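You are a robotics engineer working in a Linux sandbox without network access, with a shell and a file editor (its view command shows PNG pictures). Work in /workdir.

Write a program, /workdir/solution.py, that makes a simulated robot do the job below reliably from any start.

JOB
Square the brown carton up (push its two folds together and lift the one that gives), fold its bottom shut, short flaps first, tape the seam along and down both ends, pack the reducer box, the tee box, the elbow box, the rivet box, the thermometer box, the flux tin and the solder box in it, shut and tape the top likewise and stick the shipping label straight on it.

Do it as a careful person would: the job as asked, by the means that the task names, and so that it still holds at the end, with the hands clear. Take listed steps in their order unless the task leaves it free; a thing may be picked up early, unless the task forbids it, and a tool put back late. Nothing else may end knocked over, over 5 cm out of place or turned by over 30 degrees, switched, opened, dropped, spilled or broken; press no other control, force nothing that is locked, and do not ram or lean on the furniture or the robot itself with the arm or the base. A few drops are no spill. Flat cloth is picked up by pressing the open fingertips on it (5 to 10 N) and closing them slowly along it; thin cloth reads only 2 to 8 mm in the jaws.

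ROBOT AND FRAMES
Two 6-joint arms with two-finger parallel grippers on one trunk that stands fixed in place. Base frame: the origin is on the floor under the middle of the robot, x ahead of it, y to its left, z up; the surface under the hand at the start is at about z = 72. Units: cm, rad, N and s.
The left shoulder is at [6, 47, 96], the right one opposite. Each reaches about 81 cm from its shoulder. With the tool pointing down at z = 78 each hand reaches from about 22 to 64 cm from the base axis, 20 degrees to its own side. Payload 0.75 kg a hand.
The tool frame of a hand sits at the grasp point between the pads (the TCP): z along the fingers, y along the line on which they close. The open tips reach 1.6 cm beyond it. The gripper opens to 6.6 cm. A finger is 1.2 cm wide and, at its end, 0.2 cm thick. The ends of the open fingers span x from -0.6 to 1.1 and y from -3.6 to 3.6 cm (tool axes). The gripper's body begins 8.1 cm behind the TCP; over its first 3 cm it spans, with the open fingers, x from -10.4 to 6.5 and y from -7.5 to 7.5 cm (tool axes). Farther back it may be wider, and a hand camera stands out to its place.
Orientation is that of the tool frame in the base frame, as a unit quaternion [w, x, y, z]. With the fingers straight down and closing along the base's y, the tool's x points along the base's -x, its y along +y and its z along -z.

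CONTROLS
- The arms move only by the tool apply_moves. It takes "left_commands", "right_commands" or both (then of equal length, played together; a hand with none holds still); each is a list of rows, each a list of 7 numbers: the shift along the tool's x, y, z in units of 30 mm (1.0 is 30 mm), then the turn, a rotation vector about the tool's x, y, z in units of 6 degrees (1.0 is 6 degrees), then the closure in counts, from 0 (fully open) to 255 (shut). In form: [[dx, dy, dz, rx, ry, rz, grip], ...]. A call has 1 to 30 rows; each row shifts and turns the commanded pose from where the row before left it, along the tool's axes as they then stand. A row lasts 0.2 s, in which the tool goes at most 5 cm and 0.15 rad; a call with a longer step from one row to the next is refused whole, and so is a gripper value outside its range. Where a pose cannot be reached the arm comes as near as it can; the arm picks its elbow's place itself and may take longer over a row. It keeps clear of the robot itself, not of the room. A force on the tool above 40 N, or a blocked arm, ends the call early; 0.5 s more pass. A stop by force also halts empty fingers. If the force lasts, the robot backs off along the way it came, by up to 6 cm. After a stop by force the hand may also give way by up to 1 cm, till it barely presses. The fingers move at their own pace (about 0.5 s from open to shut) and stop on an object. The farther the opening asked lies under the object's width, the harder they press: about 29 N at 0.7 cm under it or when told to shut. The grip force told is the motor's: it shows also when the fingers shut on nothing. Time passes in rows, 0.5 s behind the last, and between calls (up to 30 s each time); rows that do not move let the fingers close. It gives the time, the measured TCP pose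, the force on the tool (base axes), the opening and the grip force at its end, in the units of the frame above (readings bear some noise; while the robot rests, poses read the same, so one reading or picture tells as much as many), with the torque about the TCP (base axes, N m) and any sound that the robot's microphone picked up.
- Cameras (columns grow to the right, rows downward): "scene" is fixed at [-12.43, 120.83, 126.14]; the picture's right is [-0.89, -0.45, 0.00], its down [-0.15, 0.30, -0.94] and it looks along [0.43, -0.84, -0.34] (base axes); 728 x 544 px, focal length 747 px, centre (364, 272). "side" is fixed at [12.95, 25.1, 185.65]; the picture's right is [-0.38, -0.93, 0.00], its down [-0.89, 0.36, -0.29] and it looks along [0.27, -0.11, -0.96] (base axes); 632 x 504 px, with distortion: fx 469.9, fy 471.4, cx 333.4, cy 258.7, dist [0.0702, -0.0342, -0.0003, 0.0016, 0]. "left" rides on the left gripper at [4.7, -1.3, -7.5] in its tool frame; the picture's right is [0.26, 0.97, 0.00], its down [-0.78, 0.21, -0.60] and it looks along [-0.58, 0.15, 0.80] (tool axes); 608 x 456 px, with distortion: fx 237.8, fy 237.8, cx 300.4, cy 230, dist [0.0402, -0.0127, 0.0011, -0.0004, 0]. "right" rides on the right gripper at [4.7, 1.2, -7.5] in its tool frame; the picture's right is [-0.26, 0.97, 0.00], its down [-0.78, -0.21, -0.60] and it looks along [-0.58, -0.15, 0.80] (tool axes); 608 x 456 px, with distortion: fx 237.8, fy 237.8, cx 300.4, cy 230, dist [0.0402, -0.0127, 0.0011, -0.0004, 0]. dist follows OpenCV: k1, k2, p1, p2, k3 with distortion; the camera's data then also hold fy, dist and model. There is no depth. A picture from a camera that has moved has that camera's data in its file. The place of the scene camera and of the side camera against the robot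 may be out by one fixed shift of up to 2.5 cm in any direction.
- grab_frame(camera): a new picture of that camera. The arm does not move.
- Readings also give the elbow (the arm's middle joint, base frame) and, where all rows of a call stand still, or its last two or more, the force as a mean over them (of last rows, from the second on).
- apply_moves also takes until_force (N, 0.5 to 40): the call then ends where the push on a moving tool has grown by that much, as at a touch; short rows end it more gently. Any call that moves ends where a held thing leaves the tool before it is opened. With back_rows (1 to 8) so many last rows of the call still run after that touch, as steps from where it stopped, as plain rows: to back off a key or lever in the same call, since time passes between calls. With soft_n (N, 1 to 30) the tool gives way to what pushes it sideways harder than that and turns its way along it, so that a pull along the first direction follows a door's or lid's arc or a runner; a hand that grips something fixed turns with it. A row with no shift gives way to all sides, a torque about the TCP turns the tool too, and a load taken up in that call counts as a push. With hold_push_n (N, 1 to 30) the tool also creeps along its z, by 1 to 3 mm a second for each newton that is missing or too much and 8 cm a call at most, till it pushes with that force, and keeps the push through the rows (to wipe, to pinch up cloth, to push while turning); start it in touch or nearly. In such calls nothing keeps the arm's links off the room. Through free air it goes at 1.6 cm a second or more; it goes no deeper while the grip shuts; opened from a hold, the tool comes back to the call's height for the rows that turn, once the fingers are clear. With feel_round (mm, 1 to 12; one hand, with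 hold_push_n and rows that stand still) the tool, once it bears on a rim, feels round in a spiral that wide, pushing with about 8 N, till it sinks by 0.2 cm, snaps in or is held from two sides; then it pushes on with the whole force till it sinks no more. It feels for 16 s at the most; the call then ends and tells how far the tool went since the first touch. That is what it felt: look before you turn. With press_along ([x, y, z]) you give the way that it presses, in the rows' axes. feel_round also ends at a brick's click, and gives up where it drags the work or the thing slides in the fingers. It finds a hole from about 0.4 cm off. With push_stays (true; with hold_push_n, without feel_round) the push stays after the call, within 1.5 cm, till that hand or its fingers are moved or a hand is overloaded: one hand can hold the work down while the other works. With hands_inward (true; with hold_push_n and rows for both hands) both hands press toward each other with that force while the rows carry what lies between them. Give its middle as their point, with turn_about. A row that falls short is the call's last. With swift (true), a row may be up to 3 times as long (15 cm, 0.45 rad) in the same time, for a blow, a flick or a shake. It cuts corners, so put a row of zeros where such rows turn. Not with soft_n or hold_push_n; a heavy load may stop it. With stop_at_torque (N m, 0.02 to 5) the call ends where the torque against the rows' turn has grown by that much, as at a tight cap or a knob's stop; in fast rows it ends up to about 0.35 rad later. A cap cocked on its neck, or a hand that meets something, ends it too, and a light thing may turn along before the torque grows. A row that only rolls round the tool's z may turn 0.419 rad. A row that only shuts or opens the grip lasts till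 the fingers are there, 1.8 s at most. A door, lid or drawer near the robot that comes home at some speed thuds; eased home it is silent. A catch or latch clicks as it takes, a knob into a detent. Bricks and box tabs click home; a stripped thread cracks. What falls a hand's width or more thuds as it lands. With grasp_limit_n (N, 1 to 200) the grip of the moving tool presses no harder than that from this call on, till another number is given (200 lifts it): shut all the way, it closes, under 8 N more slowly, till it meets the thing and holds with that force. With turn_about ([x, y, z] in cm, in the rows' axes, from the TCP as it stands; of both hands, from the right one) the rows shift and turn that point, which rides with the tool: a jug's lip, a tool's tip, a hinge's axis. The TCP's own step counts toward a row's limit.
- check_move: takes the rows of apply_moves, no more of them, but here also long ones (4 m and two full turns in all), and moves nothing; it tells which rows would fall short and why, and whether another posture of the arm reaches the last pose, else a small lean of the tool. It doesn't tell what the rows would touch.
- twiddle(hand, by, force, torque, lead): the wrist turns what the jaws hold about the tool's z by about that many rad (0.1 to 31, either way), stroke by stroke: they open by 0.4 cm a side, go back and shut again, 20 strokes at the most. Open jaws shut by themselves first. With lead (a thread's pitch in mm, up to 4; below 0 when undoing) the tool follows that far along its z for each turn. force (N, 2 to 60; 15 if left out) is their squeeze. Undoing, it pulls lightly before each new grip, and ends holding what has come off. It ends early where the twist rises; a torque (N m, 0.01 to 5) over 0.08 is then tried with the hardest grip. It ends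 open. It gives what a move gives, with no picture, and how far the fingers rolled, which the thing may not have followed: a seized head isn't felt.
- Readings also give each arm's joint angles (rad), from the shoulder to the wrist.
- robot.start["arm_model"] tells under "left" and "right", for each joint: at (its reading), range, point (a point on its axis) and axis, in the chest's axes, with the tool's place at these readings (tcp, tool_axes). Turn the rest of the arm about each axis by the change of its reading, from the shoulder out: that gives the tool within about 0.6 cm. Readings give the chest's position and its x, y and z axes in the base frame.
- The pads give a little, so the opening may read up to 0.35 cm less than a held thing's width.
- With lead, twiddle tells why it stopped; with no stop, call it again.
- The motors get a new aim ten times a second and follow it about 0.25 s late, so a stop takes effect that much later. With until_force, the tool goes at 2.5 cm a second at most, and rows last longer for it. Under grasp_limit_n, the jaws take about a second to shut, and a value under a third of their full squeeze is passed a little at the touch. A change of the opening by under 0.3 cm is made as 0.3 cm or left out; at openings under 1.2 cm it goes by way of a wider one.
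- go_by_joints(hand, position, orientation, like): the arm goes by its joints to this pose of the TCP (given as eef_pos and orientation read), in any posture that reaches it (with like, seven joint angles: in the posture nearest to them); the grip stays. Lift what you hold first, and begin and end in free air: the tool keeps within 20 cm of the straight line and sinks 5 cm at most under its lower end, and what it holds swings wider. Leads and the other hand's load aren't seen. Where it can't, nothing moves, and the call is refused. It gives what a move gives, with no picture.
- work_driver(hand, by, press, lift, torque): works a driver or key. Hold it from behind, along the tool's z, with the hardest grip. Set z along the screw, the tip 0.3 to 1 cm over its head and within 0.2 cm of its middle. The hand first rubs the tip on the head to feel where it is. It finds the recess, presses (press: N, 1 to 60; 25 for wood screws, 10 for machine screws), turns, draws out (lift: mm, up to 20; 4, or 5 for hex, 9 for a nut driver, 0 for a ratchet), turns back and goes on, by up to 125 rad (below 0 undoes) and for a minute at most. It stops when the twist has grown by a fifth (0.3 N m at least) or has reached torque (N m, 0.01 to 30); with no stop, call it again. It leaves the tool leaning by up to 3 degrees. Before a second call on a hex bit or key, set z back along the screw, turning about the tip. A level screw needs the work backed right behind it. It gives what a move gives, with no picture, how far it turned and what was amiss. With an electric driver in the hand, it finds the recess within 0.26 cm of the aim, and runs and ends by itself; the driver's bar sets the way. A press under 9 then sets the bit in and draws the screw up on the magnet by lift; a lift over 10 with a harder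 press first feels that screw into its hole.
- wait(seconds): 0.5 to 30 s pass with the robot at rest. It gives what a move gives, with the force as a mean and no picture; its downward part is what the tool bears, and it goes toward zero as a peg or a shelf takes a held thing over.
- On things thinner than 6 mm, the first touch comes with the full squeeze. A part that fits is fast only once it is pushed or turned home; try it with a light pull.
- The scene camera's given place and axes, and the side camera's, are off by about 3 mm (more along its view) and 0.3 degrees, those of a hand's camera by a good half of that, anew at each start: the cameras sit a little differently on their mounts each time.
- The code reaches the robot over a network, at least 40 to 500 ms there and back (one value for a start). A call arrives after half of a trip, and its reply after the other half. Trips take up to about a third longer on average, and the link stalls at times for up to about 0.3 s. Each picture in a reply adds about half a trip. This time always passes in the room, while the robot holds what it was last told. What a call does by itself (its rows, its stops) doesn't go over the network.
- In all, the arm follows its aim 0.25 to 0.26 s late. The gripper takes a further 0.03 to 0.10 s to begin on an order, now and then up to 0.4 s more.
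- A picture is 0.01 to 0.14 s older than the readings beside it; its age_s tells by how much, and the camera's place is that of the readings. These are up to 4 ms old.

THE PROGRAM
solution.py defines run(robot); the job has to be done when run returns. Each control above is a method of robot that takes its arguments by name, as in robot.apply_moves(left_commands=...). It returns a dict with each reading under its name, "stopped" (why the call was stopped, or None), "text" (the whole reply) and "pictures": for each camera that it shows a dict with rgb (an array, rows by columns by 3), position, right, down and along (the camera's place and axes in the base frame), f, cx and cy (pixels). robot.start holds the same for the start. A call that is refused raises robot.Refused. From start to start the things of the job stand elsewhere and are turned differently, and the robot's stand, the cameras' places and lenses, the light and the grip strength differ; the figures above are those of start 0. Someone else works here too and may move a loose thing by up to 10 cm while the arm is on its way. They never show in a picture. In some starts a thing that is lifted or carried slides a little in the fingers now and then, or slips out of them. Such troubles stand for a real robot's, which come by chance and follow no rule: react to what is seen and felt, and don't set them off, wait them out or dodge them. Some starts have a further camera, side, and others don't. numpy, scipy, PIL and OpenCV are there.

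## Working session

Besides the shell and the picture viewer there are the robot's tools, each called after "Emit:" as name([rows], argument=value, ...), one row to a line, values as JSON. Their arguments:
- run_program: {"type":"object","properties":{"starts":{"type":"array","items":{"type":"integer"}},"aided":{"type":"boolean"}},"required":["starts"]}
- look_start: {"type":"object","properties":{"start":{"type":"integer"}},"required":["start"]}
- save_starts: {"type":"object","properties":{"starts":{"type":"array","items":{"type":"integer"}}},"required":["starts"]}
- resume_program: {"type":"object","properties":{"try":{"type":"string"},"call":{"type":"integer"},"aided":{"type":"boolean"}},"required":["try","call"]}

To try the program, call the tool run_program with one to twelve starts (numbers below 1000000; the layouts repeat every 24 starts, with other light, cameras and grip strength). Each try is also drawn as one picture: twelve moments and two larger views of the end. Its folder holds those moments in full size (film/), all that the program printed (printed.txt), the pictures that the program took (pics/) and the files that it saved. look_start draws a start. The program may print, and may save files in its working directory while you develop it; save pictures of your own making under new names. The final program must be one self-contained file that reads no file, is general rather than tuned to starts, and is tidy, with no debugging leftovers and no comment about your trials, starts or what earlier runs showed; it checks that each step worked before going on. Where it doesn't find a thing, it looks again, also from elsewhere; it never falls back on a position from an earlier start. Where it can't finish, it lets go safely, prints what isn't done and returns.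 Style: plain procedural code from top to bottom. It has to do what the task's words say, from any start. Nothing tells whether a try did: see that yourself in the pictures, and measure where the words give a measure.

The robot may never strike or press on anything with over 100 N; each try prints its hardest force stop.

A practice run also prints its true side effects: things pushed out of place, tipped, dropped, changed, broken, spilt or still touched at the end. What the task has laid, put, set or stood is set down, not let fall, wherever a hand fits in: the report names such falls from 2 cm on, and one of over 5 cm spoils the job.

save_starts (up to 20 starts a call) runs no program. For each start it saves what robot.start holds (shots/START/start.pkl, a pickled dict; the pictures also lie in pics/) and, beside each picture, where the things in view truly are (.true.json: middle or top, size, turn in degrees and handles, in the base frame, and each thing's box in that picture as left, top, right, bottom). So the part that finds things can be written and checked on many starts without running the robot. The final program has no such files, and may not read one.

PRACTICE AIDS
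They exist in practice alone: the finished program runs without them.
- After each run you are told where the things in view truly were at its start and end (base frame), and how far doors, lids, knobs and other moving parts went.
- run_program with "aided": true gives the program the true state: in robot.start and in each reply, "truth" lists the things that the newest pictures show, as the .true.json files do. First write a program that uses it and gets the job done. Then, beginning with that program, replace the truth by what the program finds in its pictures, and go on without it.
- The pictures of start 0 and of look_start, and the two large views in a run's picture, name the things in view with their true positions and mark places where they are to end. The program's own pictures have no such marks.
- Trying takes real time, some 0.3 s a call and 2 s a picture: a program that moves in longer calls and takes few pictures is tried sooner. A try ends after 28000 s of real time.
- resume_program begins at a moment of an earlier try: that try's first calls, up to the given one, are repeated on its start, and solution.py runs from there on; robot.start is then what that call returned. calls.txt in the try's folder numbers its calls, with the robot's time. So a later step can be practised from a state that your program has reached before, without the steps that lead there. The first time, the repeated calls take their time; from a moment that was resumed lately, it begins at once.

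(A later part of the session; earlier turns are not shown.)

```bash
cd /workdir; ls dev dev/src; cat dev/s.sh; wc -l dev/src/*
```

```text
dev:
build.py
cal0.py
cal1.py
crop.py
devtools.py
dry.py
dry2.py
e1.py
e10.py
e11.py
e12.py
e13.py
e14.py
e15.py
e16.py
e17.py
e18.py
e19.py
e2.py
e20.py
e21.py
e22.py
e23.py
e24.py
e25.py
e26.py
e27.py
e28.py
e29.py
e3.py
e30.py
e31.py
e32.py
e33.py
e34.py
e35.py
e36.py
e37.py
e38.py
e39.py
e4.py
e40.py
e5.py
e6.py
e7.py
e8.py
e9.py
env.py
guns.pkl
l.sh
last.sh
layouts.pkl
lib0.py
lib1.py
m.sh
map.py
mont.py
s.sh
src
v.py
v.sh
vis0.py

dev/src:
10_geometry.py
20_arm.py
30_motion.py
40_vision.py
50_survey.py
55_things.py
60_table.py
70_carton.py
95_run.py
#!/bin/bash
# s.sh run start [grep pattern] [tail]: log of a try
D=$(ls -d /workdir/runs/${1}_start${2} ); grep -E "${3:-.}" $D/log.txt | cut -c1-${W:-200} | tail -n ${4:-200}
  112 dev/src/10_geometry.py
   80 dev/src/20_arm.py
  280 dev/src/30_motion.py
  184 dev/src/40_vision.py
  189 dev/src/50_survey.py
  139 dev/src/55_things.py
  116 dev/src/60_table.py
  327 dev/src/70_carton.py
   31 dev/src/95_run.py
 1458 total
```

```bash
cd /workdir; cat dev/src/70_carton.py
```

```text
# ---------------------------------------------------------------- squaring the carton up

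def at_left_fold(pose, line, inward, height, tilt=22, force=NO_FORCE):
    """The left hand's aim at the flat carton's left fold, on a line along it; the force is in the carton's axes."""
    return corner_at(placed((inward - 20.5, line, TABLE + height), pose), leaning(pose[2], tilt), 0, turn(Z, pose[2]) @ force)


def at_right_fold(pose, line, inward, height, tilt=8, force=NO_FORCE):
    return corner_at(placed((20.65 - inward, line - 0.5, TABLE + height), pose), leaning(pose[2] + 180, tilt), 2.5,
                     turn(Z, pose[2]) @ force)


def squaring_costs(poses, line):
    """How badly the flat carton lies at each pose for the hands to come down beside its folds."""
    blocks = blocks_of(set(S.things) - {"carton"})
    frames = [(vec(x, y, 0), turn(Z, yaw)) for x, y, yaw in poses]
    outline = block_points((-20.5, -13.6, TABLE + 0.5), (20.5, 13.6, TABLE + 0.6))[::2]
    costs = 3 * np.maximum(0.8 - room(outline, frames, blocks), 0) ** 2
    for hand, aim in zip(HANDS, (at_left_fold(0 * Z, line, -0.9, 0.45), at_right_fold(0 * Z, line, -0.9, 0.2))):
        points = aim.p + hand_points(hand, aim.opening) @ aim.R.T
        costs += np.maximum(1.2 - room(points[points[:, 2] < TABLE + 9], frames, blocks), 0) ** 2
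    cramped = np.maximum(39 + 0.2 * (poses[:, 2] + 90) - poses[:, 0], 0)
    return costs + 0.6 * cramped + 0.02 * np.abs(poses[:, 0] - 42) ** 1.5 + 0.02 * np.abs(poses[:, 2] + 90) + 0.05 * abs(line)


def plan_squaring():
    """The best pose for the flat carton, whether it has to be moved there, and the line to push along."""
    pose = S.things["carton"]
    poses = np.vstack([pose, grid(np.arange(39, 48), pose[1] + span(8, 0.5), -90 + span(8, 4))])
    lines = (0.0, -1.0, -2.0)
    costs = np.array([squaring_costs(poses, line) for line in lines])
    best = poses[costs.min(0).argmin()]
    note("   squaring", pose, costs[:, 0], "best", best, costs.min().round(2))  #D
    return best, costs[:, 0].min() > costs.min() + 0.5, lines[costs[:, 0].argmin()]


def drag_flat_carton(goal):
    """Slides the flat carton to a pose under the fingertips of both hands."""
    start = S.things["carton"]

    def press(hand, share, height, force=0):
        points = [placed((15 * MIRROR[hand], 0, TABLE + 1 + 0.3 * MIRROR[hand] + height), start + s * (goal - start))
                  for s in (share, 0, 1)]
        way = (points[2] - points[1]) / (norm(points[2] - points[1]) + 1) * (0 < share)
        return tips_at(points[0], leaning(40 * MIRROR[hand], 10), 0, force * (0.45 * way - Z))

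    for hand in HANDS:
        travel(hand, press(hand, 0, 8), press(hand, 0, 0), press(hand, 1, 0))
    move(free=True, **{hand: press(hand, 0, 2.5) for hand in HANDS})
    move(step=1, **{hand: [press(hand, 0, 0)] + [press(hand, share, 0, 7) for share in (0, 0.02, 0.5, 1)]
                    + [press(hand, 1, 0.5), press(hand, 1, 6)] for hand in HANDS})


def place_flat_carton():
    """Brings the flat carton to where there is room, and the hands over its folds. Returns the line to push along."""
    for drags in range(4):
        goal, must_move, line = plan_squaring()
        if must_move and drags < 3:
            drag_flat_carton(goal)
        pose = goal if must_move else S.things["carton"]
        travel("left", at_left_fold(pose, line, -1, 8), at_left_fold(pose, line, 7, 1.5, 44))
        travel("right", at_right_fold(pose, line, -1, 10), at_right_fold(pose, line, 10, 17, 45))
        see_flat_things()
        _, must_move, line = plan_squaring()
        if not must_move or drags == 2:
            return line


def square_up():
    """Pushes the two folds together and lifts the right one, till the carton lies as a square tube."""
    line = place_flat_carton()
    pose = S.things["carton"]
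    move(free=True, left=at_left_fold(pose, line, -0.9, 5), right=at_right_fold(pose, line, -0.9, 8))
    move(free=True, left=at_left_fold(pose, line, -0.9, 2.4), right=at_right_fold(pose, line, -0.9, 2.2))
    settle(*HANDS)
    left, right = at_left_fold(pose, line, -0.9, 0.45, force=-4 * Z), at_right_fold(pose, line, -0.9, 0.17, force=-4 * Z)
    move(step=0.6, rest=1, left=left, right=right)
    high_left, high_right = measured("left").p[2] - left.p[2], measured("right").p[2] - right.p[2]
    note("   table felt", round(high_left, 2), round(high_right, 2))  #D
    move(step=0.5, left=at_left_fold(pose, line, 0, 0.45 + high_left, force=-2 * Z),
         right=at_right_fold(pose, line, 0, 0.6 + high_right))
    for stretch in (((2, 10), (2, 20)), ((6, 22), (12, 20)), ((20, 12),), ((35, 6), (50, 4)), ((65, 3), (80, 3), (90, 3))):
        ways = {"left": [], "right": []}
        for angle, force in stretch:
            shortening = 17 * (1 - cos(angle))
            slide = min(7, 0.9 * shortening)
            ways["left"].append(at_left_fold(pose, line, slide, high_left + np.interp(angle, (35, 80), (0.45, 1.5)),
                                             np.interp(angle, (35, 80), (22, 44)), force * X))
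            ways["right"].append(at_right_fold(pose, line, shortening - slide, high_right + 17 * sin(angle),
                                               np.interp(angle, (20, 90), (8, 45)), -force * X))
        move(step=0.6, **ways)
        overshoot = (measured("left").p - aimed("left").p - measured("right").p + aimed("right").p) @ heading(pose[2])
        note("   overshoot", round(overshoot, 1))  #D
        check(overshoot < 3, "a finger has slipped off the carton's fold")
    S.stance, S.flaps, S.carton = LYING, [0, 0, 0, 0], vec(*placed((-2, 0, 0), pose)[:2], pose[2] + 180)
    del S.things["carton"]
    hold = measured("right")
    move(step=1, right=Aim(hold.p + 0.3 * (heading(S.carton[2]) - Z), hold.R, push=np.r_[2 * heading(S.carton[2]) - 8 * Z, NO_FORCE]))
    move(step=1.5, left=[shifted(aimed("left"), heading(S.carton[2]) + 0.5 * Z), shifted(aimed("left"), 3 * heading(S.carton[2]) + 10 * Z)])
    see_carton()


def on_carton(aim, pose=None):
    """An aim, given in the axes of the carton from the middle of its upper face, in the base frame."""
    pose = S.carton if pose is None else pose
    top = S.stance.height + (HALF_WIDTH + CARD if S.stance.tilt else HALF_HEIGHT)
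    axes = turn(Z, pose[2])
    return Aim(placed(aim.p + top * Z, pose), axes @ aim.R, aim.opening, (aim.push.reshape(2, 3) @ axes.T).ravel())


def crease_force(angle, radius, torque, rest=0):
    """The force that holds a flap at an angle, at a radius from its crease."""
    yielding = (rest + 4.9) / 0.573
    return torque / radius * np.clip((angle - rest) / (yielding - rest), 0, 1) * np.interp(angle, (90, 120), (1, 0.6))


def lock_square():
    """Folds one short flap into the tube, which keeps it from springing flat again."""
    def pin(hand, height, force=0):
        x, R = (7, leaning(180, 45)) if hand == "left" else (0, leaning(-30, 40))
        return on_carton(tips_at(vec(x, 0, height + 0.3), R, 4, force * (0.25 * X - Z)))

    def fold(angle, away=0):
        inward = -X * cos(angle) - Y * sin(angle)
        point = vec(12.35, 4.7, -7.7) + 6 * (Y * cos(angle) - X * sin(angle)) - away * inward
        return on_carton(tips_at(point, leaning(-170 + 0.4 * angle, 75), 0, inward * crease_force(angle, 6, 27) * (away == 0)))

    travel("left", pin("left", 3), pin("left", 0))
    move(step=0.8, left=[pin("left", 0), pin("left", 0, 10)])
    move(step=2, right=[shifted(measured("right"), 3 * Z - heading(S.carton[2])), pin("right", 3.5)])
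    move(step=0.8, right=[pin("right", 0), pin("right", 0, 12)])
    move(step=1.5, left=[pin("left", 0), pin("left", 4)])
    travel("left", fold(-10, 2), fold(0), fold(105))
    move(step=1, left=[fold(angle) for angle in (0, 15, 30, 45, 60, 75, 90, 105)])
    reach = norm(measured("left").p - aimed("left").p)
    note("   lock lag", round(reach, 1)); peek("side")  #D
    move(step=1.5, left=[fold(angle, 0.3) for angle in (85, 65, 45, 25)] + [fold(0, 1), fold(-10, 4)])
    move(step=1.5, right=[pin("right", 0), pin("right", 5)])
    S.flaps = [55, 0, 0, 0]


# ---------------------------------------------------------------- turning the carton

def tip_over(stance, goal, grips):
    """Squeezes the end walls at these points and tips the carton a quarter turn away from the robot."""
    corners = np.array([o + a * u + b * v for o, u, v in carton_faces(S.stance, S.flaps) for a in (0, 1) for b in (0, 1)])
    corners -= S.stance.height * Z

    slants = {}

    def hold(hand, middle, axes, out=0, force=0, slant=None):
        to_wall, forward = slant or slants[hand]
        inward, pointing = MIRROR[hand] * X, -Y * sin(forward) - Z * cos(forward)
        R = frame(sin(to_wall) * inward + cos(to_wall) * pointing, np.cross(inward, pointing))
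        point = vec(0, *grips[hand]) - (HALF_LENGTH + CARD + out) * inward
        return corner_at(middle + axes @ point, axes @ R, 3, force * axes @ inward)

    def whole_way(hand, slant=None):
        return [hold(hand, *standing(7), 3.5, slant=slant)] + [hold(hand, *step, slant=slant) for step in path_from(S.carton)]

    def path_from(start):
        half = (start + goal) / 2
        path = [(vec(*start[:2], S.stance.height + 1.2), turn(Z, start[2]))]
        for angle in range(0, 91, 15):
            height = TABLE + 1.2 - (corners @ turn(X, angle).T)[:, 2].min()
            path.append((vec(*(half + (goal - half) * angle / 90)[:2], height), turn(Z, goal[2]) @ turn(X, angle)))
        return path + [(vec(*goal[:2], stance.height - 0.1), path[-1][1])]

    def standing(up=0):
        return vec(*S.carton[:2], S.stance.height + up), turn(Z, S.carton[2])

    for hand in HANDS:
        slants[hand] = max(itertools.product((50, 43, 57, 36), (45, 35, 55, 25)),
                           key=lambda slant: ease(hand, whole_way(hand, slant)) - 0.003 * norm(vec(*slant) - (50, 45)))
        note("   slant", hand, slants[hand], round(ease(hand, whole_way(hand)), 2))  #D
        travel(hand, *whole_way(hand))
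    see_carton()
    path = path_from(S.carton)
    move(free=True, **{hand: hold(hand, *standing(), 2) for hand in HANDS})
    move(step=0.7, **{hand: [hold(hand, *standing(), 0.5), hold(hand, *standing(), 0, 10)] for hand in HANDS})
    note("   squeeze", (measured("left").p - measured("right").p - aimed("left").p + aimed("right").p) @ heading(S.carton[2]))  #D
    move(step=2, spin=0.1, **{hand: [hold(hand, *step, 0, 10) for step in path] for hand in HANDS})
    note("   squeeze", (measured("left").p - measured("right").p - aimed("left").p + aimed("right").p) @ heading(goal[2]))  #D
    middle, axes = path[-1]
    move(step=1, **{hand: hold(hand, middle, axes, 2.5) for hand in HANDS})
    move(**{hand: hold(hand, middle + 9 * Z, axes, 4) for hand in HANDS})
    S.stance, S.carton = stance, goal


def stand_up():
    tip_over(BOTTOM_UP, free_spot(39, -1, 90), {"left": (2, -1), "right": (2, 1)})
    see_carton((40, 68), 0, 0, 0)


# ---------------------------------------------------------------- folding the flaps

def on_flap(out, angle, radius, away):
    """A point off the outer face of the flap on the side `out`, and that face's normal."""
    normal = out * cos(angle) + Z * sin(angle)
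    hinge = out * vec(HALF_LENGTH, HALF_WIDTH, 0)
    return hinge + radius * (Z * cos(angle) - out * sin(angle)) + (CARD + away) * normal, normal


def at_short_flap(hand, angle, away=0, rest=0):
    """Shut fingertips on the short flap at that hand's end."""
    radius = np.interp(angle, (-10, 0, 40, 60, 120), (7, 6.5, 7, 6.6, 5.2))
    point, normal = on_flap(-MIRROR[hand] * X, angle, radius, away + 0.15)
    tilt = np.interp(angle, (0, 60, 130), (32, 22, 10))
    R = leaning(180, tilt, -90) if hand == "left" else leaning(0, tilt)
    return on_carton(tips_at(point - CARD * Z, R, 0, -normal * crease_force(angle, radius, 27, rest) * (away == 0)))


def astride_edge(point, outward, height, away=0, force=0):
    """The open left hand with one fingertip outside a wall, and the other on the flap that folds from it."""
    R = leaning(azimuth_of(outward) + 180, 15, -90)
    middle = point + (away - OPEN / 2 * cos(15)) * outward + (height - OPEN / 2 * sin(15)) * Z
    return on_carton(tips_at(middle, R, OPEN, -force * Z))


def astride_left_end(height, away=0, force=0):
    return astride_edge(vec(HALF_LENGTH + CARD, 1.5, 0), X, height, away, force)


def astride_far_side(height, away=0, force=0):
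    return astride_edge(vec(1, -HALF_WIDTH - CARD, 0), -Y, height, away, force)


def pinching_far_flap(angle, radius, opening, inward=0, force=0, x=-7):
    """The right hand's fingers on both faces of the far flap."""
    fold = turn(-X, angle)
    R = fold @ leaning(0, np.interp(radius, (4.5, 10), (15, 30)))
    return on_carton(tips_at(vec(x, -HALF_WIDTH, 0) + fold @ vec(0, inward - CARD / 2, radius), R, opening, -force * Z))


def pressing_far_flap(angle, away=0):
    point, normal = on_flap(-Y, angle, 7, away + 0.35)
    return on_carton(tips_at(point + 6.5 * X, leaning(180, 25, -90), 0, -normal * crease_force(angle, 7, 38) * (away == 0)))


def pinching_near_flap(height, opening, outward=0, force=0, pose=None):
    return on_carton(tips_at(vec(-7, HALF_WIDTH + CARD / 2 + outward, height), leaning(0, 20), opening, -force * Z), pose)


def pressing_near_flap(angle, away=0, force=0):
    point, normal = on_flap(Y, angle, 6.7, away)
    R = leaning(-90, np.interp(angle, (0, 90), (35, 25)))
    return on_carton(corner_at(point, R, 0, -normal * (force + crease_force(angle, 6.7, 38)) * (away == 0)))


def fold_short_flaps():
    """Folds both short flaps; the left hand stays on its flap and holds the carton."""
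    fresh = S.flaps[0] < 30
    travel("right", backed(at_short_flap("right", -10, 1), 4), at_short_flap("right", 112),
           pinching_far_flap(0, 10, 4), pinching_far_flap(50, 0, 4))
    later = astride_left_end(8, 0.8), astride_left_end(0), pressing_far_flap(45), pressing_far_flap(90)
    if fresh:
        travel("left", backed(at_short_flap("left", -10, 1), 4), at_short_flap("left", 112), *later)
    else:
        travel("left", *later)
    see_carton()
    angles = [0, 20, 40, 60, 80, 100, 118]
    move(step=2, free=True, right=at_short_flap("right", -10, 1), left=at_short_flap("left", -10, 1) if fresh else astride_left_end(5, 0.8))
    if fresh:
        move(step=1, left=[at_short_flap("left", a) for a in angles], right=[at_short_flap("right", a) for a in angles[:4]])
        move(step=2, left=[at_short_flap("left", 85, rest=62), at_short_flap("left", 58, 0.5), at_short_flap("left", 58, 3),
                           astride_left_end(8, 0.8), astride_left_end(5, 0.8)])
    move(step=1, left=[astride_left_end(2, 0.6, 2), astride_left_end(-0.3, 0.4, 5), astride_left_end(-0.3, 0, 5)])
    move(step=1, right=[at_short_flap("right", a) for a in angles[4 * fresh:]])
    S.flaps[:2] = 90, 90
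    peek("side")  #D
    move(step=2.5, right=[at_short_flap("right", 85, rest=62), at_short_flap("right", 58, 0.5), at_short_flap("right", 58, 4),
                          on_carton(tips_at(vec(-7, -3, 10.5), leaning(0, 30), 5)), pinching_far_flap(0, 10.5, 5)])
    see_carton(90, (30, 78), *S.flaps[2:])


def fold_far_flap():
    """Folds the far long flap over the short ones; the left hand stays on it."""
    splay = 8 * sin(S.flaps[2])
    move(step=2.5, free=True, right=[pinching_far_flap(0, 10.5, 5, 0.4 + 0.7 * splay), pinching_far_flap(0, 7, 5, 0.4 + 0.7 * splay),
                                     pinching_far_flap(0, 4, 4, 0.4)])
    settle("right")
    move(step=1, right=pinching_far_flap(0, -0.2, 2.6, 0.4, 4))
    move(rest=3, right=pinching_far_flap(0, -0.2, 0, force=4))
    move(step=0.5, spin=0.08, right=[pinching_far_flap(angle, -0.2, 0, force=3) for angle in (20, 40, 51)])
    S.flaps[:3] = 90, 90, 48
    peek("side")  #D
    move(step=2, free=True, left=[astride_left_end(2, 0.8), astride_left_end(9, 0.8), pressing_far_flap(46, 3), pressing_far_flap(46, 0.8)])
    move(step=0.6, left=pressing_far_flap(53))
    move(rest=2, right=pinching_far_flap(50, 0.3, 1.4))
    out = [pinching_far_flap(50, radius, 1.4, x=x) for radius, x in ((3, -8), (4.2, -11), (4.5, -17))]
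    move(step=1.5, right=out + [shifted(out[-1], 8 * Z - 2 * heading(S.carton[2]))])
    move(step=0.8, left=[pressing_far_flap(angle) for angle in (65, 78, 93)])
    S.flaps[2] = 88


def turn_for_taping():
    """Takes the carton by its near flap and turns it so that the tape gun can run along the seam."""
    goal = free_spot(39, 2, 150)
    splay = -8 * sin(S.flaps[3])
    travel("right", pinching_near_flap(11, 5, 0.7 * splay), pinching_near_flap(3, 5), pinching_near_flap(3, 5, pose=goal))
    see_carton()
    move(free=True, right=[pinching_near_flap(10, 5, 0.7 * splay), pinching_near_flap(3, 5, 0.5 * splay)])
    move(rest=3, right=pinching_near_flap(3, 0))
    move(step=1.5, left=[pressing_far_flap(70, 0.2), pressing_far_flap(50, 0.2), pressing_far_flap(40, 3)])
    move(left=shifted(aimed("left"), vec(0, 14, 6)))
    move(step=1.5, spin=0.09, right=[pinching_near_flap(3.2, 0, pose=pose) for pose in np.linspace(S.carton, goal, 6)[1:]]
         + [pinching_near_flap(3, 0, force=3, pose=goal)])
    S.carton, S.flaps[:3] = goal, (85, 85, 46)
    travel("left", astride_far_side(9, 0.8), astride_far_side(0))
    see_carton(85, 85, (30, 62), S.flaps[3] / 2)


def fold_near_flap():
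    """Folds the near long flap while the left hand holds the far one and the carton."""
    move(step=1.2, left=[astride_far_side(8, 0.8), astride_far_side(5, 0.8, 2), astride_far_side(0.2, 0.5, 8), astride_far_side(0.1, 0, 8)])
    S.flaps[2] = 88
    start = S.flaps[3] * 2 - 8
    move(rest=2, right=Aim(*aimed("right")[:2], 4))
    move(right=backed(aimed("right"), 8))
    travel("right", backed(pressing_near_flap(start, 1), 4), pressing_near_flap(90))
    move(free=True, right=pressing_near_flap(start, 1))
    move(step=1, right=[pressing_near_flap(angle) for angle in (start + 10, 20, 40, 60, 75)] + [pressing_near_flap(92, force=3)])
    peek("side")  #D
    move(step=2, right=[pressing_near_flap(60, 0.3), pressing_near_flap(40, 2), backed(pressing_near_flap(30, 4), 12)],
         left=[astride_far_side(3, 0.8), astride_far_side(8, 0.8), shifted(astride_far_side(8, 0.8), vec(-5, 12, 3))])
    see_carton(85, 85, (30, 62), (30, 62))
```

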